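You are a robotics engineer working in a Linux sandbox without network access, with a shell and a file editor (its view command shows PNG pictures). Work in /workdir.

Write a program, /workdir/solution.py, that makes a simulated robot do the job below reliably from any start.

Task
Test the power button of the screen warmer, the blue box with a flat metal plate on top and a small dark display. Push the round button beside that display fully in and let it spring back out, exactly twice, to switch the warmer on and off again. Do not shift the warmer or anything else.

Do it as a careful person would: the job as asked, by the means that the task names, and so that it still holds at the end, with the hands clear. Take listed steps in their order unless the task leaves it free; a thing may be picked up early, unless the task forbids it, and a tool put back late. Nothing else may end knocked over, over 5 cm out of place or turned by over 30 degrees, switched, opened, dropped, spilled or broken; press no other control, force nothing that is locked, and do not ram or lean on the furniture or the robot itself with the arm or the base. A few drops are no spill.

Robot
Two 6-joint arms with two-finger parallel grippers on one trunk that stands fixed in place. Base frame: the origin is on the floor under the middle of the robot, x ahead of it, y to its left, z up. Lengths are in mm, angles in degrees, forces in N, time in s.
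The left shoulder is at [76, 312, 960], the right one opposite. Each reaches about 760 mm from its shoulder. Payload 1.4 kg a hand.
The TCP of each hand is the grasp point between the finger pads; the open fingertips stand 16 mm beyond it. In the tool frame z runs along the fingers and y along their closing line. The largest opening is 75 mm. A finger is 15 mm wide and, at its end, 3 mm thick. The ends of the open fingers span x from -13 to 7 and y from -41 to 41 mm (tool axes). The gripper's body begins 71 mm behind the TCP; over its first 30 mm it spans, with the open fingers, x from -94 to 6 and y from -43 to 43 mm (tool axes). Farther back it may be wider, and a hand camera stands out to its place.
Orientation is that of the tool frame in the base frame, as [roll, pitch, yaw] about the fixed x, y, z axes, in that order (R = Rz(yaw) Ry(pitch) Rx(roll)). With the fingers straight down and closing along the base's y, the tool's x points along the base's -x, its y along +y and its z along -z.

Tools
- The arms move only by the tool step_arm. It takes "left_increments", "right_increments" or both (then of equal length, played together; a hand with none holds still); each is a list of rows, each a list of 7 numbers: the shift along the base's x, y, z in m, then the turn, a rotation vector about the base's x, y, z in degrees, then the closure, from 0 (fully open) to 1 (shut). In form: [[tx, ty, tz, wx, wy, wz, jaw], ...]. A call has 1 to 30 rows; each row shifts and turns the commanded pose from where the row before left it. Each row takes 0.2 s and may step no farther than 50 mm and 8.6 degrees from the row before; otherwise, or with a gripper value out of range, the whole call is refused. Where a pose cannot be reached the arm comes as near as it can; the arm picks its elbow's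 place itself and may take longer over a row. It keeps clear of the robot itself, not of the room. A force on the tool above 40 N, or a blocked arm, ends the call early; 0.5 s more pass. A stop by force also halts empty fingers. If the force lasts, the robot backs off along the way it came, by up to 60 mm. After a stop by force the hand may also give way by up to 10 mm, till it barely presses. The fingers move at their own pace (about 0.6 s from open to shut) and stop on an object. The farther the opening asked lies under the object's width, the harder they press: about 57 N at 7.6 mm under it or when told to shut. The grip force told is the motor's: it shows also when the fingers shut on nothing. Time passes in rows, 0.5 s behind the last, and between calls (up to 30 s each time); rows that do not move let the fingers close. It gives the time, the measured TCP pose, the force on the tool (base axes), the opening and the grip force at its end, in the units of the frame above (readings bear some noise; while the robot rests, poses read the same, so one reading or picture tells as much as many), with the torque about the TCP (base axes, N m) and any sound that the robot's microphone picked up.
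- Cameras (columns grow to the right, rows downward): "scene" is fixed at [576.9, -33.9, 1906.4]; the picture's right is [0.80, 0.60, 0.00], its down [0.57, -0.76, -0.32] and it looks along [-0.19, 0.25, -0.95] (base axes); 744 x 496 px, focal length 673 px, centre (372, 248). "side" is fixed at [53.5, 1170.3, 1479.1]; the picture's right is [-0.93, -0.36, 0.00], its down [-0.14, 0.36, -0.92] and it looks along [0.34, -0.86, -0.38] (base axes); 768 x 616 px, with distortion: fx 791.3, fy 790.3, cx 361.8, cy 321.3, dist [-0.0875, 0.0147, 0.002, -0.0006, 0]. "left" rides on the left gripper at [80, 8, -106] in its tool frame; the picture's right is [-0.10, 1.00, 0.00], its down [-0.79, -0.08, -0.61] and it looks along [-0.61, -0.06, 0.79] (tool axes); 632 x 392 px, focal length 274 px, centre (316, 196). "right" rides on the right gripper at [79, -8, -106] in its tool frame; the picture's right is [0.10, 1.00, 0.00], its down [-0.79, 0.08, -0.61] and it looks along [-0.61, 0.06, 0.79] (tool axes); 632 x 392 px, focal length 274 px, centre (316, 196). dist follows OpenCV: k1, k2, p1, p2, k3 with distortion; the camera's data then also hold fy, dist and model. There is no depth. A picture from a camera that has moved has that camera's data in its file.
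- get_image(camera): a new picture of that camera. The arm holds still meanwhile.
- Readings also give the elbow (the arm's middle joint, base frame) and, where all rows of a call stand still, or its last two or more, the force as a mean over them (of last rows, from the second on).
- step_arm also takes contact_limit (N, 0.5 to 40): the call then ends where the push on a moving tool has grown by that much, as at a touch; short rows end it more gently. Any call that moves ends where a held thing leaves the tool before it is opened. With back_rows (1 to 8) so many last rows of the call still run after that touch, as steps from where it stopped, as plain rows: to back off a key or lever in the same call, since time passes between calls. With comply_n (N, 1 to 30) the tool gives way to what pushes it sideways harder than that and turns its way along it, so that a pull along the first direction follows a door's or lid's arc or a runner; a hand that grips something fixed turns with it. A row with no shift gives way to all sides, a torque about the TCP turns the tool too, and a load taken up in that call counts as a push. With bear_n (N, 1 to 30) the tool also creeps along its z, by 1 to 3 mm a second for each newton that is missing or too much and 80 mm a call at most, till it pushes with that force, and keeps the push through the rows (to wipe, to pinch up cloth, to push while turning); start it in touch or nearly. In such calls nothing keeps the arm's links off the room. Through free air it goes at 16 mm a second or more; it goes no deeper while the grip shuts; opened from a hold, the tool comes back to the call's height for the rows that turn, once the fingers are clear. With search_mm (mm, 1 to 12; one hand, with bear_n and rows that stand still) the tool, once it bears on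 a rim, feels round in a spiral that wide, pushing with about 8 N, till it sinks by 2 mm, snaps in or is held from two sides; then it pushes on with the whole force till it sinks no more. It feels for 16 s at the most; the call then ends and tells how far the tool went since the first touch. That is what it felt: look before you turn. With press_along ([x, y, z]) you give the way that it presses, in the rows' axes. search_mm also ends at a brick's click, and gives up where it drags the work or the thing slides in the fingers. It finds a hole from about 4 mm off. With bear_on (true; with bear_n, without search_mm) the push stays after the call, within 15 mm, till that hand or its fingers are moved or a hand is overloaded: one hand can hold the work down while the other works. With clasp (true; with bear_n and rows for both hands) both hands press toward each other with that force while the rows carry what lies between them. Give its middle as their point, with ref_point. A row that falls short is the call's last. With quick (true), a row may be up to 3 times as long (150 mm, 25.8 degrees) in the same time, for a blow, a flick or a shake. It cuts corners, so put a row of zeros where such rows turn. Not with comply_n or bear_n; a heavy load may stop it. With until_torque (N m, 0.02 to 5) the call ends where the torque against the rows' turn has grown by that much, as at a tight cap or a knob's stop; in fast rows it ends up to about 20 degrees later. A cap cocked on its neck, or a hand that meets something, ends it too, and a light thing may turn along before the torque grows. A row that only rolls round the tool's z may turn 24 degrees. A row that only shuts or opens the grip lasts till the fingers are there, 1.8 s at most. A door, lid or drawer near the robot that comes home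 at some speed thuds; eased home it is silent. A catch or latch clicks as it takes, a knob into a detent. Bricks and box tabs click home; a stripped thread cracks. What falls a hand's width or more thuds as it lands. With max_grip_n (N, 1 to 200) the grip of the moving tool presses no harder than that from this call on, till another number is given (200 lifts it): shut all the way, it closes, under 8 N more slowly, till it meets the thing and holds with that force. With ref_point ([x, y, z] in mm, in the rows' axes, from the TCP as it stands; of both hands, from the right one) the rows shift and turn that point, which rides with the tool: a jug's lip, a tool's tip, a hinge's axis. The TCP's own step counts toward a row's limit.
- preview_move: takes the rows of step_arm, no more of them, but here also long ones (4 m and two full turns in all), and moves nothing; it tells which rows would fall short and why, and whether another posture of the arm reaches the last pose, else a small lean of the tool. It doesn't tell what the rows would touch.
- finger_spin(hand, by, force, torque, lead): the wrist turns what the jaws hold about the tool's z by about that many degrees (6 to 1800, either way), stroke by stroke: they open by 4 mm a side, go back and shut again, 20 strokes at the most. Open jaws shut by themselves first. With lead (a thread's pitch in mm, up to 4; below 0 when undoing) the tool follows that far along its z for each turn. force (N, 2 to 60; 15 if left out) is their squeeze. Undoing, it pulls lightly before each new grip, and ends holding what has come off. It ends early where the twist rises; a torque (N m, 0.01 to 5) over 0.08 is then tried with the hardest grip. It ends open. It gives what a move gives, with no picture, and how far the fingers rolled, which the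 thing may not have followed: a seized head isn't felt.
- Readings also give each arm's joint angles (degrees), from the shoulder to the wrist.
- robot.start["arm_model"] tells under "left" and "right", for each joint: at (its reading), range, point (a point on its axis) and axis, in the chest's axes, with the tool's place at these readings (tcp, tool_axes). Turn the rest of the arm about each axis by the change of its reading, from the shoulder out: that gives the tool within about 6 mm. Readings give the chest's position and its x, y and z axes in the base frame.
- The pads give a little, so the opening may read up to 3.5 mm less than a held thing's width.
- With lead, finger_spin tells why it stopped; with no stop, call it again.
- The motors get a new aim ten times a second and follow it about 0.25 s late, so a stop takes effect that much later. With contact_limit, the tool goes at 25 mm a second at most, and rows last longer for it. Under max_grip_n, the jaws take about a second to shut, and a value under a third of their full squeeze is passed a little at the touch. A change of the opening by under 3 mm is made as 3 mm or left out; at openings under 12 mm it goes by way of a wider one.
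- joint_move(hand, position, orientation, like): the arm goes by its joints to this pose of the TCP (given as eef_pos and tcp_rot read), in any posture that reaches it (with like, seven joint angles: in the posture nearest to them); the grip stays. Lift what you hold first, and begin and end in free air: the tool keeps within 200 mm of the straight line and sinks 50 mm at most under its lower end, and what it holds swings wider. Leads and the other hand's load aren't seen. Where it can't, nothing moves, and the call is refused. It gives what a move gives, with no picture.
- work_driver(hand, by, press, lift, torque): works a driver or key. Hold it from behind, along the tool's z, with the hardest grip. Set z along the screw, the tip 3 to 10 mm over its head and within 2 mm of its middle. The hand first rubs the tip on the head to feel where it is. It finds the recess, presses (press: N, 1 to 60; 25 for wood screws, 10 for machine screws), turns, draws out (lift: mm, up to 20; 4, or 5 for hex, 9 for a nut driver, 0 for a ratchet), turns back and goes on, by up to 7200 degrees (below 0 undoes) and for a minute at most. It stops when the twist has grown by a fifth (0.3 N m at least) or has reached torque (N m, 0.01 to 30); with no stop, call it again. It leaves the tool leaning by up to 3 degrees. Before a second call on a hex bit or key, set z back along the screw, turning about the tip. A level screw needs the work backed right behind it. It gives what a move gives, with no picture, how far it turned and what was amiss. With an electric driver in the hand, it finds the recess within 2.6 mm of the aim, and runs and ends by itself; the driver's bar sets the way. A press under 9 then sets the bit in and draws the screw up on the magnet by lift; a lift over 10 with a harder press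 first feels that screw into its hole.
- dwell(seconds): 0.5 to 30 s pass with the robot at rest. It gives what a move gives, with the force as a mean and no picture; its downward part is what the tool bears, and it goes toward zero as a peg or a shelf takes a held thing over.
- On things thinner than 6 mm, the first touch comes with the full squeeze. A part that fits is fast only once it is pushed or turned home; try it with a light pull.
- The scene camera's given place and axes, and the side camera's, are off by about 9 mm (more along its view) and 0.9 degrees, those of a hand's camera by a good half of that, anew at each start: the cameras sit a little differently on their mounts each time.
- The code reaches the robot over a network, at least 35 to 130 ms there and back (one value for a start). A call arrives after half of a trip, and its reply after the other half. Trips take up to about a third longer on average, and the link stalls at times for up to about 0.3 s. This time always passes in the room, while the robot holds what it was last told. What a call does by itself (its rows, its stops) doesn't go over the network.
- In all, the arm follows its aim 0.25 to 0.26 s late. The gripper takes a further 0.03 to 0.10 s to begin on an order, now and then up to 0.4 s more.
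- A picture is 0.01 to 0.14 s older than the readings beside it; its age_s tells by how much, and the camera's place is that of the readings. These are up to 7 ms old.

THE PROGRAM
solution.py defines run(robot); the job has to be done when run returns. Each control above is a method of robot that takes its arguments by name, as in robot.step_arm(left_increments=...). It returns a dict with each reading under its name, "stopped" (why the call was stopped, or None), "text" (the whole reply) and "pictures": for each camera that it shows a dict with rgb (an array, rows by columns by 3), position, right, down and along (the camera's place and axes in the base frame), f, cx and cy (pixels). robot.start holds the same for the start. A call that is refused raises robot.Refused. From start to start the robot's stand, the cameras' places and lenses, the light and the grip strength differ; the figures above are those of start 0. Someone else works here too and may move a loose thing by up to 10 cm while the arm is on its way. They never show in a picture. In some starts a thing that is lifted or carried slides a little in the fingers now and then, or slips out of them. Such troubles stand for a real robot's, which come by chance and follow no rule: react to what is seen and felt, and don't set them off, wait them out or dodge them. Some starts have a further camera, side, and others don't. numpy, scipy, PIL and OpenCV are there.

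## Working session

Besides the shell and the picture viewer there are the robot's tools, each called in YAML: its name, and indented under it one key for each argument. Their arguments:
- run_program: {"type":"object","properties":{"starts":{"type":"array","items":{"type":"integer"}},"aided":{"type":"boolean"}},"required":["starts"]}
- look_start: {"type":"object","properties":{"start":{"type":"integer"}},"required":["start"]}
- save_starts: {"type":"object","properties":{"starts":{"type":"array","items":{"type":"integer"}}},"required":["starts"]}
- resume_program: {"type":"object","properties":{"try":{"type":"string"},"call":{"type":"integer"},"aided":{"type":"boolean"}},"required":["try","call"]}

Start 0 reads:
time_s: 0.0
left_eef_pos: [234.6, 460.4, 1035.4]
left_tcp_rot: [179.9, -0.4, -179.5]
left_force: [-0.9, 0.0, -0.2]
left_moment: [-0.01, 0.03, -0.01]
left_gripper_width: 75.0
left_grasp_force: 0.1
left_joint angles: [-36.2, 1.2, 0.0, 90.8, 88.3, 90.3, -35.6]
left_elbow: [79.9, 314.9, 1224.1]
right_eef_pos: [397.9, -297.5, 884.3]
right_tcp_rot: [179.6, 0.2, -179.6]
right_force: [-0.1, 0.7, -0.8]
right_moment: [-0.02, -0.02, 0.0]
right_gripper_width: 75.0
right_grasp_force: 0.1
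right_joint angles: [0.3, 26.8, 0.0, 93.3, 59.7, 89.6, -0.2]
right_elbow: [199.1, -299.0, 1196.1]
chest position: [0.1, -0.0, 960.2]
chest axes: [[1.0, 0.0, 0.0], [0.0, 1.0, 0.0], [0.0, 0.0, 1.0]]
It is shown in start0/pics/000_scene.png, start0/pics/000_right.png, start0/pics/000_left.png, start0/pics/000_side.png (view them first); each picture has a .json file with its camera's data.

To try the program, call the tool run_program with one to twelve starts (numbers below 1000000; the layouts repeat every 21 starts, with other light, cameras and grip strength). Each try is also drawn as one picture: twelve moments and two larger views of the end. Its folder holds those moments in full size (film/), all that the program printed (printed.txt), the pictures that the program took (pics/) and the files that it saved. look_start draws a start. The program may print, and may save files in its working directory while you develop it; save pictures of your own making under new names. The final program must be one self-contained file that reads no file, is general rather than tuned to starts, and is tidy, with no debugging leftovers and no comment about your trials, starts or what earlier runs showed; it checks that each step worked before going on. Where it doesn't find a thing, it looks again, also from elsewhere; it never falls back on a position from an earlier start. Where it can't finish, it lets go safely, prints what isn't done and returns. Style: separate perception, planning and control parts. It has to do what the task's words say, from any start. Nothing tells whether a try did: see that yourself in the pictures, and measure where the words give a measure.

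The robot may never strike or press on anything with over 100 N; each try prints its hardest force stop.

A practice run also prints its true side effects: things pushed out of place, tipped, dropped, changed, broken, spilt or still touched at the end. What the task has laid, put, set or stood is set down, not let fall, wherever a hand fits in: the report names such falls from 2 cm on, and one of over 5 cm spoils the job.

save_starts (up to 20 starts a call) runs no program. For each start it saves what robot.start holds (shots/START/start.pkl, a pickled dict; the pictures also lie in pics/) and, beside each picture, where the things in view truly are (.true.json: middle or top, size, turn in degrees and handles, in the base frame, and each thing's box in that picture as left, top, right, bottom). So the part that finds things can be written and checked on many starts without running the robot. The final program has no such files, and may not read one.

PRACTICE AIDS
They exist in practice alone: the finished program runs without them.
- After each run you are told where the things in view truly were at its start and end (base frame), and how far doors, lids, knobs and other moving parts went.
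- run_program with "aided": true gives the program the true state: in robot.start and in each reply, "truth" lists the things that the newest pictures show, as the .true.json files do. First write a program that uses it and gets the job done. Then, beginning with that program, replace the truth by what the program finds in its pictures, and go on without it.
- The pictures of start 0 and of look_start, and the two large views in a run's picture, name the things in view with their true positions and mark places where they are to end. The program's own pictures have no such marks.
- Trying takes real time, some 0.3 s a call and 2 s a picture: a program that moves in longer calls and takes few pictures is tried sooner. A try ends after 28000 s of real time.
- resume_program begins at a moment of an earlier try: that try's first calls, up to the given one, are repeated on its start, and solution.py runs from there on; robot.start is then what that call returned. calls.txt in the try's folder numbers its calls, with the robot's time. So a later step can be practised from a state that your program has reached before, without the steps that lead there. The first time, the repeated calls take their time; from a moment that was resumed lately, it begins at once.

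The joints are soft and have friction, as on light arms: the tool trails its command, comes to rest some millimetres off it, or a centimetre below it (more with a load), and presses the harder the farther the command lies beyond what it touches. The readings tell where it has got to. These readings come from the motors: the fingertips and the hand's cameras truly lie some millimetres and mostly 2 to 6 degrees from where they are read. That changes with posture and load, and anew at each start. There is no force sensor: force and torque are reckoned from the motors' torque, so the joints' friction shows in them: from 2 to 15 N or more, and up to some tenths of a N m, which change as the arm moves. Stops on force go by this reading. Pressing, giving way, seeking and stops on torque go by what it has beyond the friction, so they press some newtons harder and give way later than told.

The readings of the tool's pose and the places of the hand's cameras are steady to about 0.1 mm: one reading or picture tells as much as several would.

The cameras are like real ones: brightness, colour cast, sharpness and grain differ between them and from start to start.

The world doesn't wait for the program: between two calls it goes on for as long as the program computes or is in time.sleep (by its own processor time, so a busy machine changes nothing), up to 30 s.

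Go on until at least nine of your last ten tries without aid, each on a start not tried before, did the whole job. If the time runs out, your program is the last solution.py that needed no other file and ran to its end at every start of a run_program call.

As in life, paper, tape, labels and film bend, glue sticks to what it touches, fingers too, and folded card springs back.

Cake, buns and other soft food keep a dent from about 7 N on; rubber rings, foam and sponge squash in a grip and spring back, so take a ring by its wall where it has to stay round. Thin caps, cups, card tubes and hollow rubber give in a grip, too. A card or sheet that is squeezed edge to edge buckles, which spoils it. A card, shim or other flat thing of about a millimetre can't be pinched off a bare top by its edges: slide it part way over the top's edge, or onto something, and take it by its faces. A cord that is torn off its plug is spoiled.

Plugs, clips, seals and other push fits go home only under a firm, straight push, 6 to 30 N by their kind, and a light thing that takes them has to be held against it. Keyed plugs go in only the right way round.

```bash
cd /workdir; ls -laR . | head -50; cat start0/pics/*.json
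```

```text
.:
total 16
drwxr-xr-x  4 agent agent 4096 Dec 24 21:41 .
drwxr-xr-x 22 root  root  4096 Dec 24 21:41 ..
drwxr-xr-x  2 agent agent 4096 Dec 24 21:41 pics
drwxr-xr-x  3 agent agent 4096 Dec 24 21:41 start0

./pics:
total 8
drwxr-xr-x 2 agent agent 4096 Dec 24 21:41 .
drwxr-xr-x 4 agent agent 4096 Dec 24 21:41 ..

./start0:
total 12
drwxr-xr-x 3 agent agent 4096 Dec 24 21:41 .
drwxr-xr-x 4 agent agent 4096 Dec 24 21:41 ..
drwxr-xr-x 2 agent agent 4096 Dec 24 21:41 pics

./start0/pics:
total 1828
drwxr-xr-x 2 agent agent   4096 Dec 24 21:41 .
drwxr-xr-x 3 agent agent   4096 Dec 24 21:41 ..
-rw-r--r-- 1 agent agent    195 Jan  1  1970 000_left.json
-rw-r--r-- 1 agent agent 333259 Jan  1  1970 000_left.png
-rw-r--r-- 1 agent agent    195 Jan  1  1970 000_right.json
-rw-r--r-- 1 agent agent 314796 Jan  1  1970 000_right.png
-rw-r--r-- 1 agent agent    195 Jan  1  1970 000_scene.json
-rw-r--r-- 1 agent agent 645460 Jan  1  1970 000_scene.png
-rw-r--r-- 1 agent agent    273 Jan  1  1970 000_side.json
-rw-r--r-- 1 agent agent 546548 Jan  1  1970 000_side.png
{"position": [156.0, 467.8, 1142.1], "right": [0.0893, 0.996, 0.0015], "down": [0.7909, -0.0718, 0.6077], "along": [0.6054, -0.053, -0.7942], "f": 273.9, "cx": 316.0, "cy": 196.0, "age_s": 0.044}{"position": [317.8, -306.3, 990.1], "right": [-0.1042, 0.9945, 0.0064], "down": [0.7838, 0.0781, 0.616], "along": [0.6122, 0.0692, -0.7877], "f": 273.9, "cx": 316.0, "cy": 196.0, "age_s": 0.031}{"position": [576.9, -33.9, 1906.4], "right": [0.7995, 0.6007, 0.0], "down": [0.5694, -0.7578, -0.3186], "along": [-0.1914, 0.2547, -0.9479], "f": 673.4, "cx": 372.0, "cy": 248.0, "age_s": 0.061}{"position": [53.5, 1170.3, 1479.1], "right": [-0.9316, -0.3636, 0.0], "down": [-0.1389, 0.3558, -0.9242], "along": [0.336, -0.8609, -0.382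], "f": 791.3, "cx": 361.8, "cy": 321.3, "fy": 790.3, "dist": [-0.0875, 0.0147, 0.002, -0.0006, 0], "model": "radial", "age_s": 0.099}
```

View /workdir/start0/pics/000_scene.png

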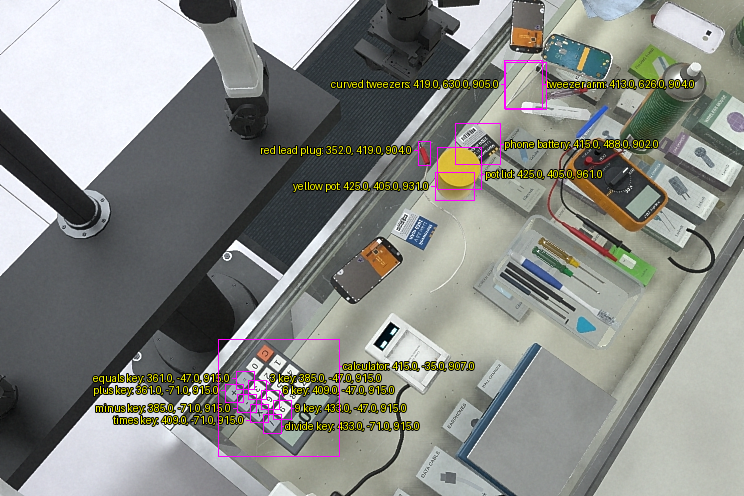

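View /workdir/start0/pics/000_right.png

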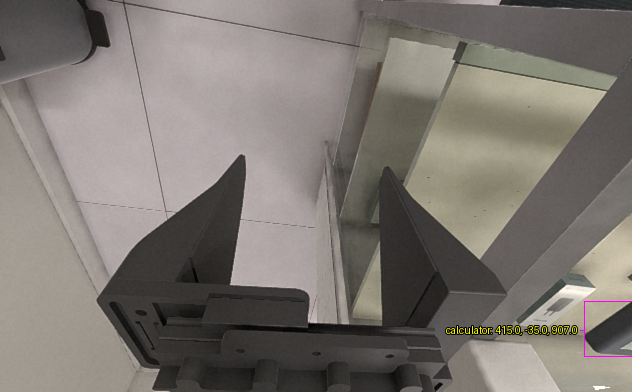

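View /workdir/start0/pics/000_left.png

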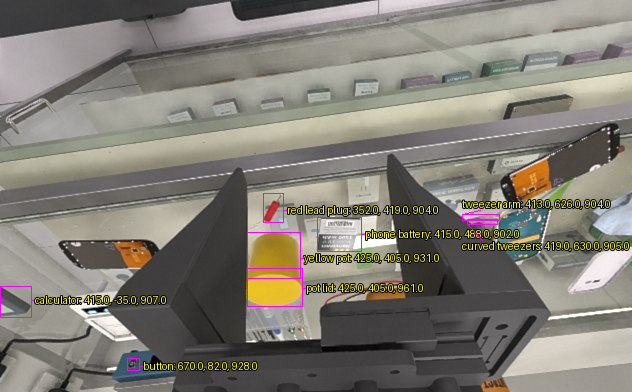

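View /workdir/start0/pics/000_side.png

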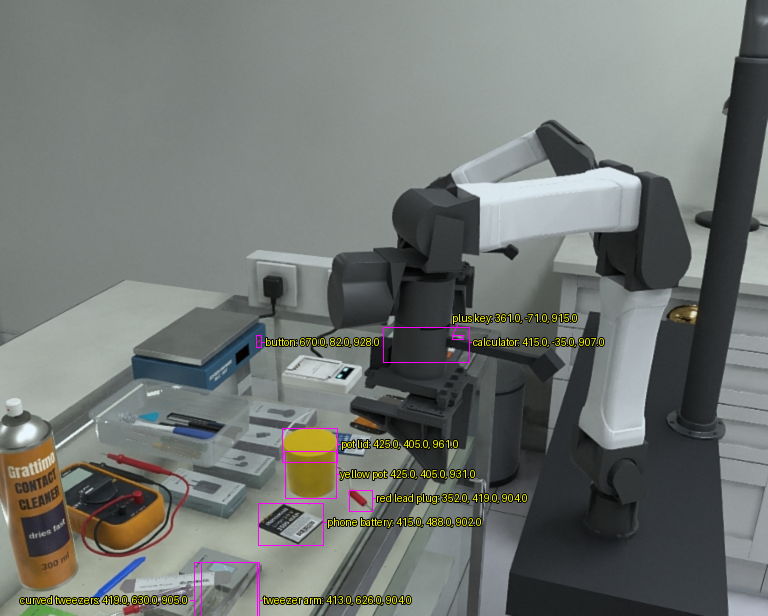

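save_starts:
  starts: [0,1,2,3,4,5,6,7,8,9,10,11,12,13,14,15,16,17,18,19]

```text
shots/0: start.pkl, pics/000_scene.true.json, pics/000_right.true.json, pics/000_left.true.json, pics/000_side.true.json
shots/1: start.pkl, pics/000_scene.true.json, pics/000_right.true.json, pics/000_left.true.json, pics/000_side.true.json
shots/2: start.pkl, pics/000_scene.true.json, pics/000_right.true.json, pics/000_left.true.json, pics/000_side.true.json
shots/3: start.pkl, pics/000_scene.true.json, pics/000_right.true.json, pics/000_left.true.json, pics/000_side.true.json
shots/4: start.pkl, pics/000_scene.true.json, pics/000_right.true.json, pics/000_left.true.json, pics/000_side.true.json
shots/5: start.pkl, pics/000_scene.true.json, pics/000_right.true.json, pics/000_left.true.json, pics/000_side.true.json
shots/6: start.pkl, pics/000_scene.true.json, pics/000_right.true.json, pics/000_left.true.json, pics/000_side.true.json
shots/7: start.pkl, pics/000_scene.true.json, pics/000_right.true.json, pics/000_left.true.json, pics/000_side.true.json
shots/8: start.pkl, pics/000_scene.true.json, pics/000_right.true.json, pics/000_left.true.json, pics/000_side.true.json
shots/9: start.pkl, pics/000_scene.true.json, pics/000_right.true.json, pics/000_left.true.json, pics/000_side.true.json
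shots/10: start.pkl, pics/000_scene.true.json, pics/000_right.true.json, pics/000_left.true.json, pics/000_side.true.json
shots/11: start.pkl, pics/000_scene.true.json, pics/000_right.true.json, pics/000_left.true.json, pics/000_side.true.json
shots/12: start.pkl, pics/000_scene.true.json, pics/000_right.true.json, pics/000_left.true.json, pics/000_side.true.json
shots/13: start.pkl, pics/000_scene.true.json, pics/000_right.true.json, pics/000_left.true.json, pics/000_side.true.json
shots/14: start.pkl, pics/000_scene.true.json, pics/000_right.true.json, pics/000_left.true.json, pics/000_side.true.json
shots/15: start.pkl, pics/000_scene.true.json, pics/000_right.true.json, pics/000_left.true.json, pics/000_side.true.json
shots/16: start.pkl, pics/000_scene.true.json, pics/000_right.true.json, pics/000_left.true.json, pics/000_side.true.json
shots/17: start.pkl, pics/000_scene.true.json, pics/000_right.true.json, pics/000_left.true.json, pics/000_side.true.json
shots/18: start.pkl, pics/000_scene.true.json, pics/000_right.true.json, pics/000_left.true.json, pics/000_side.true.json
shots/19: start.pkl, pics/000_scene.true.json, pics/000_right.true.json, pics/000_left.true.json, pics/000_side.true.json
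```

```bash
cd /workdir; ls; ls -R shots/0 ; nproc; free -g; python3 -V; python3 -c "import cv2, scipy, numpy; print(cv2.__version__, scipy.__version__, numpy.__version__)"; pip list 2>/dev/null
```

```text
pics
shots
start0
shots/0:
pics
start.pkl

shots/0/pics:
000_left.json
000_left.png
000_left.true.json
000_right.json
000_right.png
000_right.true.json
000_scene.json
000_scene.png
000_scene.true.json
000_side.json
000_side.png
000_side.true.json
2
               total        used        free      shared  buff/cache   available
Mem:               3           0           3           0           0           3
Swap:              0           0           0
Python 3.13.15
4.12.0 1.16.1 2.3.5
```

```bash
cd /workdir; python3 -c "
import pickle, json, numpy as np
s=pickle.load(open('shots/0/start.pkl','rb'))
for k,v in s.items():
    if k=='pictures':
        for c,p in v.items(): print(c,{a:(b if a!='rgb' else b.shape) for a,b in p.items()})
    else: print(k,repr(v))
print(open('shots/0/pics/000_scene.true.json').read()[:2500])
print(open('shots/0/pics/000_side.true.json').read()[:2500])
"
```

```text
stopped None
text 'time_s: 0.0\nleft_eef_pos: [234.6, 460.4, 1035.4]\nleft_tcp_rot: [179.9, -0.4, -179.5]\nleft_force: [-0.9, 0.0, -0.2]\nleft_moment: [-0.01, 0.03, -0.01]\nleft_gripper_width: 75.0\nleft_grasp_force: 0.1\nleft_joint angles: [-36.2, 1.2, 0.0, 90.8, 88.3, 90.3, -35.6]\nleft_elbow: [79.9, 314.9, 1224.1]\nright_eef_pos: [397.9, -297.5, 884.3]\nright_tcp_rot: [179.6, 0.2, -179.6]\nright_force: [-0.1, 0.7, -0.8]\nright_moment: [-0.02, -0.02, 0.0]\nright_gripper_width: 75.0\nright_grasp_force: 0.1\nright_joint angles: [0.3, 26.8, 0.0, 93.3, 59.7, 89.6, -0.2]\nright_elbow: [199.1, -299.0, 1196.1]\nchest position: [0.1, -0.0, 960.2]\nchest axes: [[1.0, 0.0, 0.0], [0.0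, 1.0, 0.0], [0.0, 0.0, 1.0]]'
time_s 0.0
left_eef_pos [234.6, 460.4, 1035.4]
left_tcp_rot [179.9, -0.4, -179.5]
left_force [-0.9, 0.0, -0.2]
left_moment [-0.01, 0.03, -0.01]
left_gripper_width 75.0
left_grasp_force 0.1
left_joint angles [-36.2, 1.2, 0.0, 90.8, 88.3, 90.3, -35.6]
left_elbow [79.9, 314.9, 1224.1]
right_eef_pos [397.9, -297.5, 884.3]
right_tcp_rot [179.6, 0.2, -179.6]
right_force [-0.1, 0.7, -0.8]
right_moment [-0.02, -0.02, 0.0]
right_gripper_width 75.0
right_grasp_force 0.1
right_joint angles [0.3, 26.8, 0.0, 93.3, 59.7, 89.6, -0.2]
right_elbow [199.1, -299.0, 1196.1]
chest position [0.1, -0.0, 960.2]
chest axes [[1.0, 0.0, 0.0], [0.0, 1.0, 0.0], [0.0, 0.0, 1.0]]
scene {'position': array([ 576.9,  -33.9, 1906.4]), 'right': array([0.7995, 0.6007, 0.    ]), 'down': array([ 0.5694, -0.7578, -0.3186]), 'along': array([-0.1914,  0.2547, -0.9479]), 'f': 673.4, 'cx': 372.0, 'cy': 248.0, 'age_s': 0.061, 'rgb': (496, 744, 3)}
right {'position': array([ 317.8, -306.3,  990.1]), 'right': array([-0.1042,  0.9945,  0.0064]), 'down': array([0.7838, 0.0781, 0.616 ]), 'along': array([ 0.6122,  0.0692, -0.7877]), 'f': 273.9, 'cx': 316.0, 'cy': 196.0, 'age_s': 0.031, 'rgb': (392, 632, 3)}
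left {'position': array([ 156. ,  467.8, 1142.1]), 'right': array([0.0893, 0.996 , 0.0015]), 'down': array([ 0.7909, -0.0718,  0.6077]), 'along': array([ 0.6054, -0.053 , -0.7942]), 'f': 273.9, 'cx': 316.0, 'cy': 196.0, 'age_s': 0.044, 'rgb': (392, 632, 3)}
side {'position': array([  53.5, 1170.3, 1479.1]), 'right': array([-0.9316, -0.3636,  0.    ]), 'down': array([-0.1389,  0.3558, -0.9242]), 'along': array([ 0.336 , -0.8609, -0.382 ]), 'f': 791.3, 'cx': 361.8, 'cy': 321.3, 'fy': 790.3, 'dist': array([-0.0875,  0.0147,  0.002 , -0.0006,  0.    ]), 'model': 'radial', 'age_s': 0.099, 'rgb': (616, 768, 3)}
arm_model {'left': {'at': [-36.2, 1.17, 0.0, 90.83, 88.25, 90.28, -35.65], 'range': [[-148.0, 173.0], [-88.0, 118.0], [0.0, 0.0], [2.0, 175.0], [-88.0, 88.0], [2.0, 178.0], [-118.0, 118.0]], 'point': [[60.0, 300.0, -40.9], [76.2, 311.8, 0.0], [76.2, 311.8, 0.0], [80.5, 315.0, 263.9], [279.8, 460.8, 315.4], [311.4, 484.0, 241.2], [279.3, 460.7, 206.1]], 'axis': [[0.0, 0.0, -1.0], [-0.5906, 0.807, 0.0], [0.0, 0.0, 0.0], [-0.5906, 0.807, 0.0], [-0.5906, 0.807, 0.0], [0.807, 0.5906, -0.0043], [0.0063, -0.0014, 1.0]], 'slides': [False, False, False, False, False, False, False], 'tcp': [234.4, 460.4, 75.4], 'tool_axes': [[-0.9999, -0.0096, 0.0063], [-0.0096, 1.0, 0.0015], [-0.0063, 0.0014, -1.0]]}, 'right': {'at': [0.27, 26.82, 0.0, 93.28, 59.72, 89.64, -0.17], 'range': [[-148.0, 173.0], [-88.0, 118.0], [0.0, 0.0], [2.0, 175.0], [-88.0, 88.0], [2.0, 178.0], [-118.0, 118.0]], 'point': [[60.0, -300.0, -40.9], [80.0, -299.9, 0.0], [80.0, -299.9, 0.0], [199.1, -299.3, 235.6], [441.2, -298.2, 164.6], [480.9, -298.0, 90.8], [441.5, -298.0, 55.3]], 'axis': [[0.0, 0.0, 1.0], [-0.0048, 1.0, 0.0], [0.0, 0.0, 0.0], [-0.0048, 1.0, 0.0], [-0.0048, 1.0, 0.0], [-1.0, -0.0048, -0.0032], [0.0032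, 0.0063, -1.0]], 'slides': [False, False, False, False, False, False, False], 'tcp': [397.9, -297.5, -75.8], 'tool_axes': [[-1.0, -0.0077, -0.0032], [-0.0077, 1.0, 0.0062], [0.0032, 0.0063, -1.0]]}}
{"time_s": 0.0, "things": [{"name": "button", "centre": [670.0, 82.0, 928.0], "handles": [[669.0, 82.0, 928.0]], "moves": "slides", "axis": [1.0, 0.0, 0.0], "now": -0.0, "shut_open": [0.0, 2.0]}, {"name": "red lead plug", "centre": [352.0, 419.0, 904.0], "size": [9.0, 46.0, 8.0], "yaw": -125.0, "tilt": 0, "foot_top_z": [900.0, 908.0], "box": [418, 141, 430, 165]}, {"name": "pot lid", "centre": [425.0, 405.0, 961.0], "size": [69.0, 68.0, 8.0], "yaw": -90.0, "tilt": 0, "foot_top_z": [957.0, 965.0], "box": [437, 147, 481, 189]}, {"name": "times key", "centre": [409.0, -71.0, 915.0], "handles": [[409.0, -71.0, 918.0]], "moves": "slides", "axis": [0.0, 0.0, -1.0], "now": -0.0, "shut_open": [0.0, 2.0], "box": [250, 404, 268, 422]}, {"name": "minus key", "centre": [385.0, -71.0, 915.0], "handles": [[385.0, -71.0, 918.0]], "moves": "slides", "axis": [0.0, 0.0, -1.0], "now": -0.0, "shut_open": [0.0, 2.0], "box": [237, 394, 256, 412]}, {"name": "phone battery", "centre": [415.0, 488.0, 902.0], "size": [49.0, 60.0, 4.0], "yaw": -102.0, "tilt": 0, "foot_top_z": [900.0, 904.0], "box": [455, 123, 500, 164]}, {"name": "divide key", "centre": [433.0, -71.0, 915.0], "handles": [[433.0, -71.0, 918.0]], "moves": "slides", "axis": [0.0, 0.0, -1.0], "now": -0.0, "shut_open": [0.0, 2.0], "box": [263, 414, 281, 433]}, {"name": "plus key", "centre": [361.0, -71.0, 915.0], "handles": [[361.0, -71.0, 918.0]], "moves": "slides", "axis": [0.0, 0.0, -1.0], "now": -0.0, "shut_open": [0.0, 2.0], "box": [225, 384, 243, 402]}, {"name": "yellow pot", "centre": [425.0, 405.0, 931.0], "size": [64.0, 62.0, 62.0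], "yaw": -90.0, "tilt": 0, "foot_top_z": [900.0, 962.0], "box": [435, 172, 474, 200]}, {"name": "6 key", "centre": [409.0, -47.0, 915.0], "handles": [[409.0, -47.0, 918.0]], "moves": "slides", "axis": [0.0, 0.0, -1.0], "now": -0.0, "shut_open": [0.0, 2.0], "box": [261, 390, 279, 409]}, {"name": "3 key", "centre": [385.0, -47.0, 915.0], "handles": [[385.0, -47.0, 918.0]], "moves": "slides", "axis": [0.0, 0.0, -1.0], "now": -0.0, "shut_open": [0.0, 2.0], "box": [248, 380, 266, 399]}, {"name": "9 key", "centre": [433.0, -47.0, 915.0], "handles": [[433.0, -47.0, 918.0]], "moves": "slides", "axis": [0.0, 0.0, -1.0], "now": -0.0, "shut_open": [0.0, 2.0], "box": [273, 400, 291, 419]}, {"name": "equals key", "centre": [361.0, -47.0, 915.0], "handles": [[361.0, -47.0, 918.0]], "moves": "slides", "axis": [0.0, 0.0, -1.0], "now": -0.0, "shut_open": [0.0, 2.0], "box": [236, 371, 254, 389]}, {"name
{"time_s": 0.0, "things": [{"name": "button", "centre": [670.0, 82.0, 928.0], "handles": [[669.0, 82.0, 928.0]], "moves": "slides", "axis": [1.0, 0.0, 0.0], "now": -0.0, "shut_open": [0.0, 2.0], "box": [256, 335, 261, 347]}, {"name": "red lead plug", "centre": [352.0, 419.0, 904.0], "size": [9.0, 46.0, 8.0], "yaw": -125.0, "tilt": 0, "foot_top_z": [900.0, 908.0], "box": [349, 490, 372, 511]}, {"name": "pot lid", "centre": [425.0, 405.0, 961.0], "size": [69.0, 68.0, 8.0], "yaw": -90.0, "tilt": 0, "foot_top_z": [957.0, 965.0], "box": [282, 428, 337, 462]}, {"name": "times key", "centre": [409.0, -71.0, 915.0], "handles": [[409.0, -71.0, 918.0]], "moves": "slides", "axis": [0.0, 0.0, -1.0], "now": -0.0, "shut_open": [0.0, 2.0]}, {"name": "minus key", "centre": [385.0, -71.0, 915.0], "handles": [[385.0, -71.0, 918.0]], "moves": "slides", "axis": [0.0, 0.0, -1.0], "now": -0.0, "shut_open": [0.0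, 2.0]}, {"name": "phone battery", "centre": [415.0, 488.0, 902.0], "size": [49.0, 60.0, 4.0], "yaw": -102.0, "tilt": 0, "foot_top_z": [900.0, 904.0], "box": [258, 503, 323, 545]}, {"name": "divide key", "centre": [433.0, -71.0, 915.0], "handles": [[433.0, -71.0, 918.0]], "moves": "slides", "axis": [0.0, 0.0, -1.0], "now": -0.0, "shut_open": [0.0, 2.0]}, {"name": "plus key", "centre": [361.0, -71.0, 915.0], "handles": [[361.0, -71.0, 918.0]], "moves": "slides", "axis": [0.0, 0.0, -1.0], "now": -0.0, "shut_open": [0.0, 2.0], "box": [452, 335, 463, 339]}, {"name": "yellow pot", "centre": [425.0, 405.0, 931.0], "size": [64.0, 62.0, 62.0], "yaw": -90.0, "tilt": 0, "foot_top_z": [900.0, 962.0], "box": [285, 451, 336, 498]}, {"name": "6 key", "centre": [409.0, -47.0, 915.0], "handles": [[409.0, -47.0, 918.0]], "moves": "slides", "axis": [0.0, 0.0, -1.0], "now": -0.0, "shut_open": [0.0, 2.0]}, {"name": "3 key", "centre": [385.0, -47.0, 915.0], "handles": [[385.0, -47.0, 918.0]], "moves": "slides", "axis": [0.0, 0.0, -1.0], "now": -0.0, "shut_open": [0.0, 2.0]}, {"name": "9 key", "centre": [433.0, -47.0, 915.0], "handles": [[433.0, -47.0, 918.0]], "moves": "slides", "axis": [0.0, 0.0, -1.0], "now": -0.0, "shut_open": [0.0, 2.0]}, {"name": "equals key", "centre": [361.0, -47.0, 915.0], "handles": [[361.0, -47.0, 918.0]], "moves": "slides", "axis": [0.0, 0.0, -1.0], "now": -0.0, "shut_open": [0.0, 2.0]}, {"name": "calculator", "centre": [415.0, -35.0, 907.0], "size": [104.0, 148.0, 14.0], "yaw": -90.0, "tilt": 0, "foot_top_z": [900.0, 914.0], "box": [383, 327, 469, 362]}, {"name": 
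```

save_starts:
  starts: [20,21,22,23,24,25,26,27,28,29,30,31,32,33,34,35,36,37,38,39]

```text
shots/20: start.pkl, pics/000_scene.true.json, pics/000_right.true.json, pics/000_left.true.json, pics/000_side.true.json
shots/21: start.pkl, pics/000_scene.true.json, pics/000_right.true.json, pics/000_left.true.json, pics/000_side.true.json
shots/22: start.pkl, pics/000_scene.true.json, pics/000_right.true.json, pics/000_left.true.json, pics/000_side.true.json
shots/23: start.pkl, pics/000_scene.true.json, pics/000_right.true.json, pics/000_left.true.json, pics/000_side.true.json
shots/24: start.pkl, pics/000_scene.true.json, pics/000_right.true.json, pics/000_left.true.json, pics/000_side.true.json
shots/25: start.pkl, pics/000_scene.true.json, pics/000_right.true.json, pics/000_left.true.json, pics/000_side.true.json
shots/26: start.pkl, pics/000_scene.true.json, pics/000_right.true.json, pics/000_left.true.json, pics/000_side.true.json
shots/27: start.pkl, pics/000_scene.true.json, pics/000_right.true.json, pics/000_left.true.json, pics/000_side.true.json
shots/28: start.pkl, pics/000_scene.true.json, pics/000_right.true.json, pics/000_left.true.json, pics/000_side.true.json
shots/29: start.pkl, pics/000_scene.true.json, pics/000_right.true.json, pics/000_left.true.json, pics/000_side.true.json
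shots/30: start.pkl, pics/000_scene.true.json, pics/000_right.true.json, pics/000_left.true.json, pics/000_side.true.json
shots/31: start.pkl, pics/000_scene.true.json, pics/000_right.true.json, pics/000_left.true.json, pics/000_side.true.json
shots/32: start.pkl, pics/000_scene.true.json, pics/000_right.true.json, pics/000_left.true.json, pics/000_side.true.json
shots/33: start.pkl, pics/000_scene.true.json, pics/000_right.true.json, pics/000_left.true.json, pics/000_side.true.json
shots/34: start.pkl, pics/000_scene.true.json, pics/000_right.true.json, pics/000_left.true.json, pics/000_side.true.json
shots/35: start.pkl, pics/000_scene.true.json, pics/000_right.true.json, pics/000_left.true.json, pics/000_side.true.json
shots/36: start.pkl, pics/000_scene.true.json, pics/000_right.true.json, pics/000_left.true.json, pics/000_side.true.json
shots/37: start.pkl, pics/000_scene.true.json, pics/000_right.true.json, pics/000_left.true.json, pics/000_side.true.json
shots/38: start.pkl, pics/000_scene.true.json, pics/000_right.true.json, pics/000_left.true.json, pics/000_side.true.json
shots/39: start.pkl, pics/000_scene.true.json, pics/000_right.true.json, pics/000_left.true.json, pics/000_side.true.json
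```

```bash
cd /workdir; cat > dev_list.py <<'E'
import pickle, json, numpy as np, glob, os
for i in sorted(int(x) for x in os.listdir('shots')):
    s=pickle.load(open(f'shots/{i}/start.pkl','rb'))
    b=None; names=set()
    for f in glob.glob(f'shots/{i}/pics/*.true.json'):
        for t in json.load(open(f))['things']:
            names.add(t['name'])
            if t['name']=='button': b=t
    print(i, list(s['pictures']), b and (b['centre'], b['axis'], b['shut_open']), 'L',s['left_eef_pos'],'R',s['right_eef_pos'], s['chest position'], s['pictures']['scene']['position'])
    if i<4: print(sorted(names))
E
python3 dev_list.py
python3 -c "
from PIL import Image
for k in range(0,3):
    W=Image.new('RGB',(744*3,496*3))
    for j in range(9):
        W.paste(Image.open(f'shots/{k*9+j}/pics/000_scene.png'),(744*(j%3),496*(j//3)))
    W.save(f'pics/scenes{k}.png')
"
```

```text
0 ['scene', 'right', 'left', 'side'] ([670.0, 82.0, 928.0], [1.0, 0.0, 0.0], [0.0, 2.0]) L [234.6, 460.4, 1035.4] R [397.9, -297.5, 884.3] [0.1, -0.0, 960.2] [ 576.9  -33.9 1906.4]
['3 key', '6 key', '9 key', 'button', 'calculator', 'curved tweezers', 'divide key', 'equals key', 'minus key', 'phone battery', 'plus key', 'pot lid', 'red lead plug', 'times key', 'tweezer arm', 'yellow pot']
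1 ['scene', 'right', 'left', 'side'] ([670.0, -18.0, 928.0], [1.0, 0.0, 0.0], [0.0, 2.0]) L [236.6, 462.7, 1034.5] R [378.1, -407.7, 884.6] [0.0, -0.1, 960.1] [ 202.8 -114.1 1922. ]
['3 key', '6 key', '9 key', 'button', 'curved tweezers', 'divide key', 'equals key', 'minus key', 'phone battery', 'phone screen', 'plus key', 'pot lid', 'red lead plug', 'times key', 'tweezer arm', 'yellow pot']
2 ['scene', 'right', 'left', 'side'] ([670.0, 32.0, 928.0], [1.0, 0.0, 0.0], [0.0, 2.0]) L [236.8, 462.5, 1034.3] R [397.6, -300.0, 884.5] [-0.1, 0.2, 960.1] [ 282.2  -77.3 1888.4]
['2 key', '3 key', '5 key', '6 key', '8 key', '9 key', 'button', 'calculator', 'divide key', 'equals key', 'minus key', 'phone battery', 'plus key', 'pot lid', 'red lead plug', 'times key']
3 ['scene', 'right', 'left', 'side'] ([670.0, 82.0, 928.0], [1.0, 0.0, 0.0], [0.0, 2.0]) L [236.5, 463.0, 1034.4] R [397.8, -300.9, 884.5] [-0.2, -0.2, 960.1] [ 110.9  -75.6 2209.8]
['3 key', '6 key', '9 key', 'button', 'calculator', 'curved tweezers', 'divide key', 'equals key', 'minus key', 'phone battery', 'plus key', 'pot lid', 'red lead plug', 'times key', 'tweezer arm', 'yellow pot']
4 ['scene', 'right', 'left', 'side'] ([670.0, -18.0, 928.0], [1.0, 0.0, 0.0], [0.0, 2.0]) L [237.3, 463.0, 1034.4] R [378.1, -408.2, 884.7] [-0.0, 0.1, 960.1] [ 301.9  -19.4 1950.5]
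5 ['scene', 'right', 'left', 'side'] ([670.0, 32.0, 928.0], [1.0, 0.0, 0.0], [0.0, 2.0]) L [237.9, 461.2, 1034.0] R [397.8, -299.6, 884.3] [-0.1, -0.0, 960.1] [ 4.8920e+02 -1.3000e+00  1.9143e+03]
6 ['scene', 'right', 'left', 'side'] ([670.0, 82.0, 928.0], [1.0, 0.0, 0.0], [0.0, 2.0]) L [236.3, 463.3, 1034.6] R [397.9, -303.3, 884.7] [0.1, -0.1, 959.9] [ 571.4   -5.5 1908.8]
7 ['scene', 'right', 'left', 'side'] ([670.0, -18.0, 928.0], [1.0, 0.0, 0.0], [0.0, 2.0]) L [238.1, 460.5, 1034.1] R [378.2, -408.8, 884.7] [0.1, 0.2, 960.1] [ 366.7 -111.9 1950. ]
8 ['scene', 'right', 'left', 'side'] ([670.0, 32.0, 928.0], [1.0, 0.0, 0.0], [0.0, 2.0]) L [236.3, 462.8, 1034.5] R [396.1, -299.3, 884.3] [-0.1, -0.1, 960.1] [ 590.7   -7.2 1903.3]
9 ['scene', 'right', 'left', 'side'] ([670.0, 82.0, 928.0], [1.0, 0.0, 0.0], [0.0, 2.0]) L [235.1, 459.3, 1035.2] R [397.0, -300.7, 884.5] [0.1, -0.0, 960.0] [ 149.6   66.7 1869.1]
10 ['scene', 'right', 'left', 'side'] ([670.0, -18.0, 928.0], [1.0, 0.0, 0.0], [0.0, 2.0]) L [236.5, 462.9, 1034.6] R [379.1, -406.8, 885.0] [-0.0, 0.1, 960.0] [ 361.6  -71.3 1955.5]
11 ['scene', 'right', 'left', 'side'] ([670.0, 32.0, 928.0], [1.0, 0.0, 0.0], [0.0, 2.0]) L [237.6, 461.4, 1034.1] R [396.6, -303.2, 884.1] [-0.0, 0.1, 959.9] [ 161.1  -22.  1864.9]
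12 ['scene', 'right', 'left', 'side'] ([670.0, -18.0, 928.0], [1.0, 0.0, 0.0], [0.0, 2.0]) L [236.7, 463.2, 1034.3] R [380.7, -407.8, 885.2] [-0.0, 0.1, 960.0] [ 579.9  -53.1 1952.1]
13 ['scene', 'right', 'left', 'side'] ([670.0, 32.0, 928.0], [1.0, 0.0, 0.0], [0.0, 2.0]) L [236.5, 463.2, 1034.6] R [399.8, -300.9, 884.5] [0.2, -0.2, 960.0] [ 222.8  -48.  1878.6]
14 ['scene', 'right', 'left', 'side'] ([670.0, 32.0, 928.0], [1.0, 0.0, 0.0], [0.0, 2.0]) L [237.9, 461.0, 1033.6] R [397.2, -299.6, 884.3] [0.0, 0.1, 960.1] [ 150.2   69.  1864.4]
15 ['scene', 'right', 'left', 'side'] ([670.0, 32.0, 928.0], [1.0, 0.0, 0.0], [0.0, 2.0]) L [237.0, 463.4, 1034.6] R [397.3, -302.8, 884.6] [0.0, 0.1, 960.1] [ 222.8    8.7 1884.1]
16 ['scene', 'right', 'left', 'side'] ([670.0, 32.0, 928.0], [1.0, 0.0, 0.0], [0.0, 2.0]) L [236.4, 462.5, 1034.5] R [396.9, -300.0, 884.0] [-0.1, -0.2, 959.9] [ 729.2  276.4 1852.8]
17 ['scene', 'right', 'left', 'side'] ([670.0, 32.0, 928.0], [1.0, 0.0, 0.0], [0.0, 2.0]) L [236.9, 462.4, 1034.3] R [398.0, -299.9, 884.4] [0.1, -0.1, 960.2] [ 318.9   -4.9 1902.1]
18 ['scene', 'right', 'left', 'side'] ([670.0, 32.0, 928.0], [1.0, 0.0, 0.0], [0.0, 2.0]) L [245.5, 470.0, 1027.3] R [399.8, -303.0, 884.6] [0.0, 0.0, 960.1] [ 367.3  -15.4 1903.8]
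19 ['scene', 'right', 'left', 'side'] ([670.0, 32.0, 928.0], [1.0, 0.0, 0.0], [0.0, 2.0]) L [237.9, 461.0, 1034.4] R [396.9, -299.3, 884.1] [-0.1, -0.1, 960.1] [ 206.8  -23.6 1874.7]
20 ['scene', 'right', 'left', 'side'] ([670.0, 32.0, 928.0], [1.0, 0.0, 0.0], [0.0, 2.0]) L [236.1, 463.0, 1034.3] R [397.2, -299.7, 884.3] [0.0, 0.1, 960.1] [  92.7  -36.6 2210.2]
21 ['scene', 'right', 'left', 'side'] ([670.0, 82.0, 928.0], [1.0, 0.0, 0.0], [0.0, 2.0]) L [234.3, 460.5, 1035.0] R [398.0, -302.9, 884.2] [-0.0, 0.2, 960.0] [ 647.9  280.6 1882.2]
22 ['scene', 'right', 'left', 'side'] ([670.0, -18.0, 928.0], [1.0, 0.0, 0.0], [0.0, 2.0]) L [236.6, 462.6, 1034.5] R [378.6, -405.9, 884.4] [0.0, -0.1, 960.0] [ 572.  -125.8 1945.6]
23 ['scene', 'right', 'left', 'side'] ([670.0, 32.0, 928.0], [1.0, 0.0, 0.0], [0.0, 2.0]) L [236.8, 462.8, 1034.4] R [397.9, -300.2, 884.6] [-0.0, -0.0, 959.8] [ 252.   -73.7 1882.6]
24 ['scene', 'right', 'left', 'side'] ([670.0, 82.0, 928.0], [1.0, 0.0, 0.0], [0.0, 2.0]) L [236.6, 463.0, 1034.4] R [398.0, -301.0, 885.0] [0.1, 0.2, 959.9] [ 146.   115.5 1862.9]
25 ['scene', 'right', 'left', 'side'] ([670.0, -18.0, 928.0], [1.0, 0.0, 0.0], [0.0, 2.0]) L [237.1, 463.3, 1034.7] R [378.3, -407.8, 884.4] [0.0, 0.1, 960.0] [ 149.2   78.6 1910.5]
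26 ['scene', 'right', 'left', 'side'] ([670.0, 32.0, 928.0], [1.0, 0.0, 0.0], [0.0, 2.0]) L [236.6, 463.0, 1034.6] R [397.6, -299.5, 884.2] [0.1, -0.0, 960.0] [ 100.2  -45.4 2211.5]
27 ['scene', 'right', 'left', 'side'] ([670.0, 82.0, 928.0], [1.0, 0.0, 0.0], [0.0, 2.0]) L [236.8, 462.7, 1034.7] R [398.0, -299.2, 884.5] [-0.0, -0.1, 959.9] [ 178.7   -4.7 1869.8]
28 ['scene', 'right', 'left', 'side'] ([670.0, -18.0, 928.0], [1.0, 0.0, 0.0], [0.0, 2.0]) L [237.0, 462.7, 1034.6] R [378.7, -407.6, 884.8] [0.0, 0.0, 960.3] [ 538.9  161.6 1951.8]
29 ['scene', 'right', 'left', 'side'] ([670.0, 32.0, 928.0], [1.0, 0.0, 0.0], [0.0, 2.0]) L [236.0, 463.3, 1034.5] R [395.9, -302.8, 884.5] [-0.2, -0.3, 960.0] [ 249.7  -56.3 1880.2]
30 ['scene', 'right', 'left', 'side'] ([670.0, 82.0, 928.0], [1.0, 0.0, 0.0], [0.0, 2.0]) L [235.5, 458.8, 1035.1] R [397.0, -299.4, 884.0] [-0.1, -0.0, 960.1] [ 138.3  116.6 1862.6]
31 ['scene', 'right', 'left', 'side'] ([670.0, -18.0, 928.0], [1.0, 0.0, 0.0], [0.0, 2.0]) L [236.5, 462.9, 1034.7] R [378.4, -409.8, 884.7] [-0.0, 0.2, 960.0] [ 165.9  -34.1 1918.8]
32 ['scene', 'right', 'left', 'side'] ([670.0, 32.0, 928.0], [1.0, 0.0, 0.0], [0.0, 2.0]) L [237.9, 461.5, 1034.0] R [395.6, -299.6, 884.2] [0.1, 0.0, 960.0] [ 135.6  -76.1 1843.9]
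33 ['scene', 'right', 'left', 'side'] ([670.0, -18.0, 928.0], [1.0, 0.0, 0.0], [0.0, 2.0]) L [238.0, 461.6, 1034.1] R [380.9, -408.1, 884.9] [-0.2, 0.0, 960.0] [ 377.6  -48.6 1957.2]
34 ['scene', 'right', 'left', 'side'] ([670.0, 32.0, 928.0], [1.0, 0.0, 0.0], [0.0, 2.0]) L [236.5, 463.3, 1034.5] R [399.8, -300.8, 884.5] [0.1, 0.1, 960.0] [ 158.8   60.3 1868. ]
35 ['scene', 'right', 'left', 'side'] ([670.0, 32.0, 928.0], [1.0, 0.0, 0.0], [0.0, 2.0]) L [237.7, 460.8, 1033.2] R [397.3, -299.9, 884.4] [-0.1, -0.0, 959.9] [ 230.1  -56.5 1878.2]
36 ['scene', 'right', 'left', 'side'] ([670.0, 32.0, 928.0], [1.0, 0.0, 0.0], [0.0, 2.0]) L [236.8, 463.3, 1034.6] R [397.2, -299.5, 884.3] [-0.1, 0.0, 960.1] [ 191.1   25.8 1873.4]
37 ['scene', 'right', 'left', 'side'] ([670.0, 32.0, 928.0], [1.0, 0.0, 0.0], [0.0, 2.0]) L [236.6, 462.5, 1034.2] R [397.0, -302.7, 884.5] [0.0, 0.0, 960.0] [ 228.5  -44.4 1883.9]
38 ['scene', 'right', 'left', 'side'] ([670.0, 32.0, 928.0], [1.0, 0.0, 0.0], [0.0, 2.0]) L [238.3, 460.7, 1034.2] R [397.8, -301.4, 884.4] [-0.0, -0.1, 960.0] [ 175.6   76.6 1871. ]
39 ['scene', 'right', 'left', 'side'] ([670.0, 32.0, 928.0], [1.0, 0.0, 0.0], [0.0, 2.0]) L [245.5, 470.0, 1027.8] R [399.7, -300.1, 884.2] [0.1, -0.2, 960.1] [ 209.9   90.  1874.9]
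```

View /workdir/pics/scenes0.png

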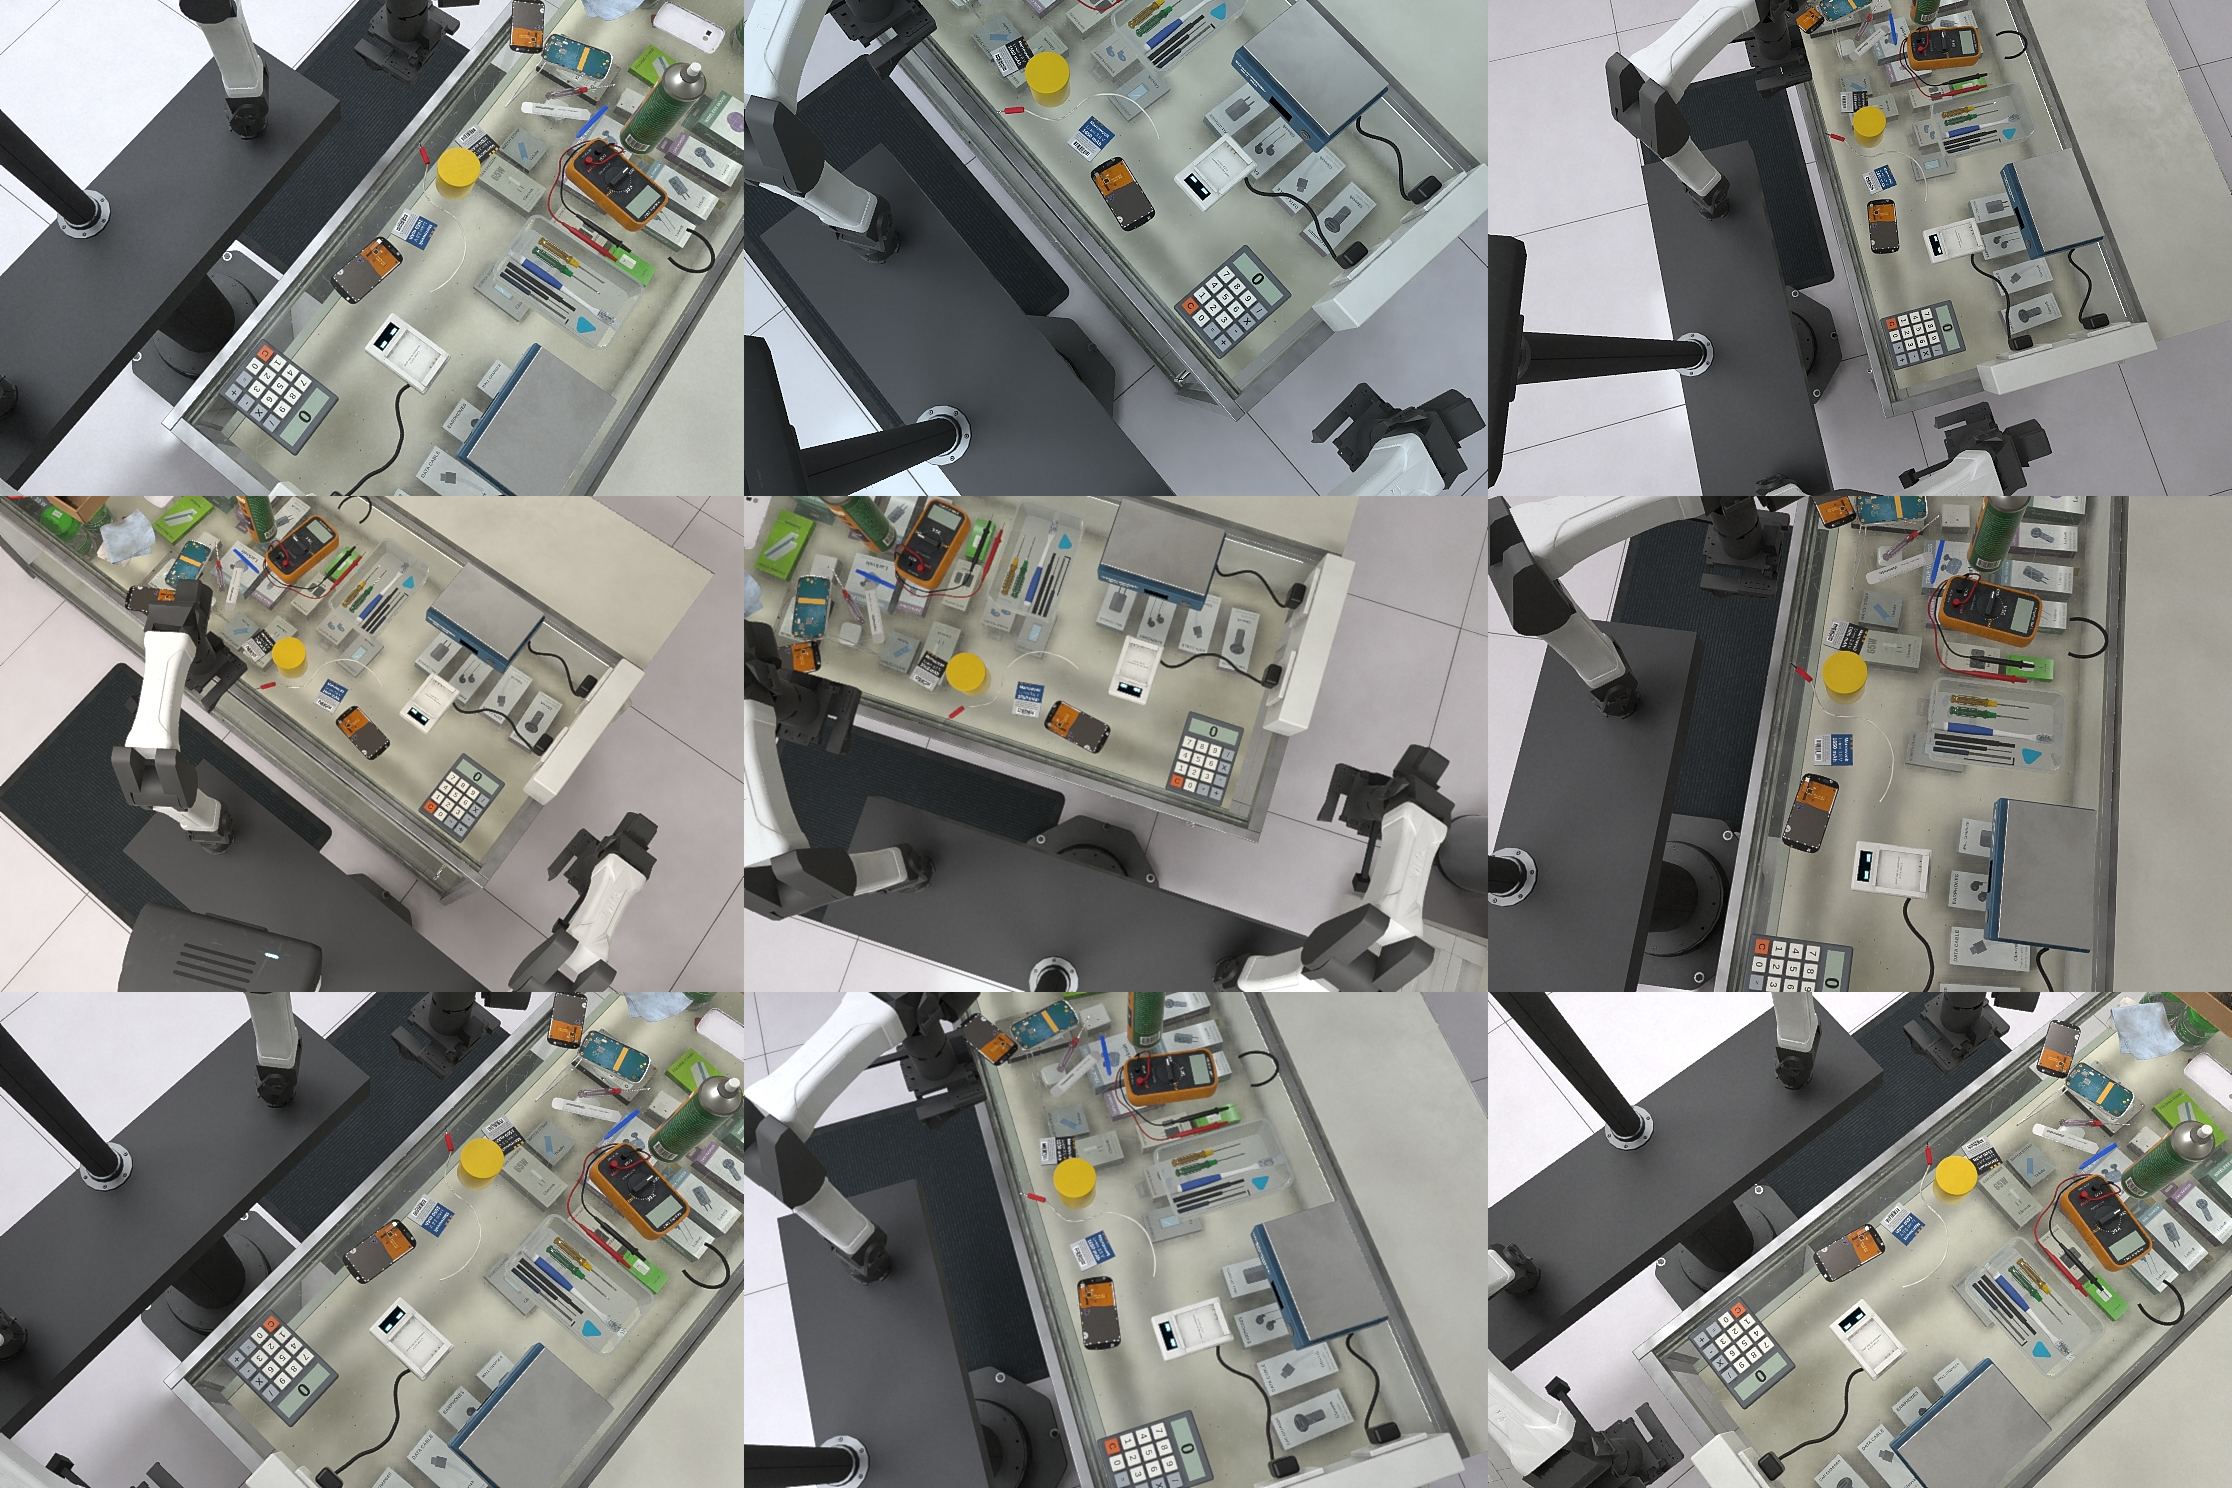

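```bash
cd /workdir; python3 -c "
from PIL import Image
W=Image.new('RGB',(768*3,616*2))
for j in range(6):
    W.paste(Image.open(f'shots/{j+1}/pics/000_side.png'),(768*(j%3),616*(j//3)))
W.save(f'pics/sides0.png')
Image.open('shots/1/pics/000_scene.png').crop((400,0,744,280)).resize((344*4,280*4),Image.LANCZOS).save('pics/z1.png')
"
```

```text
(no output)
```

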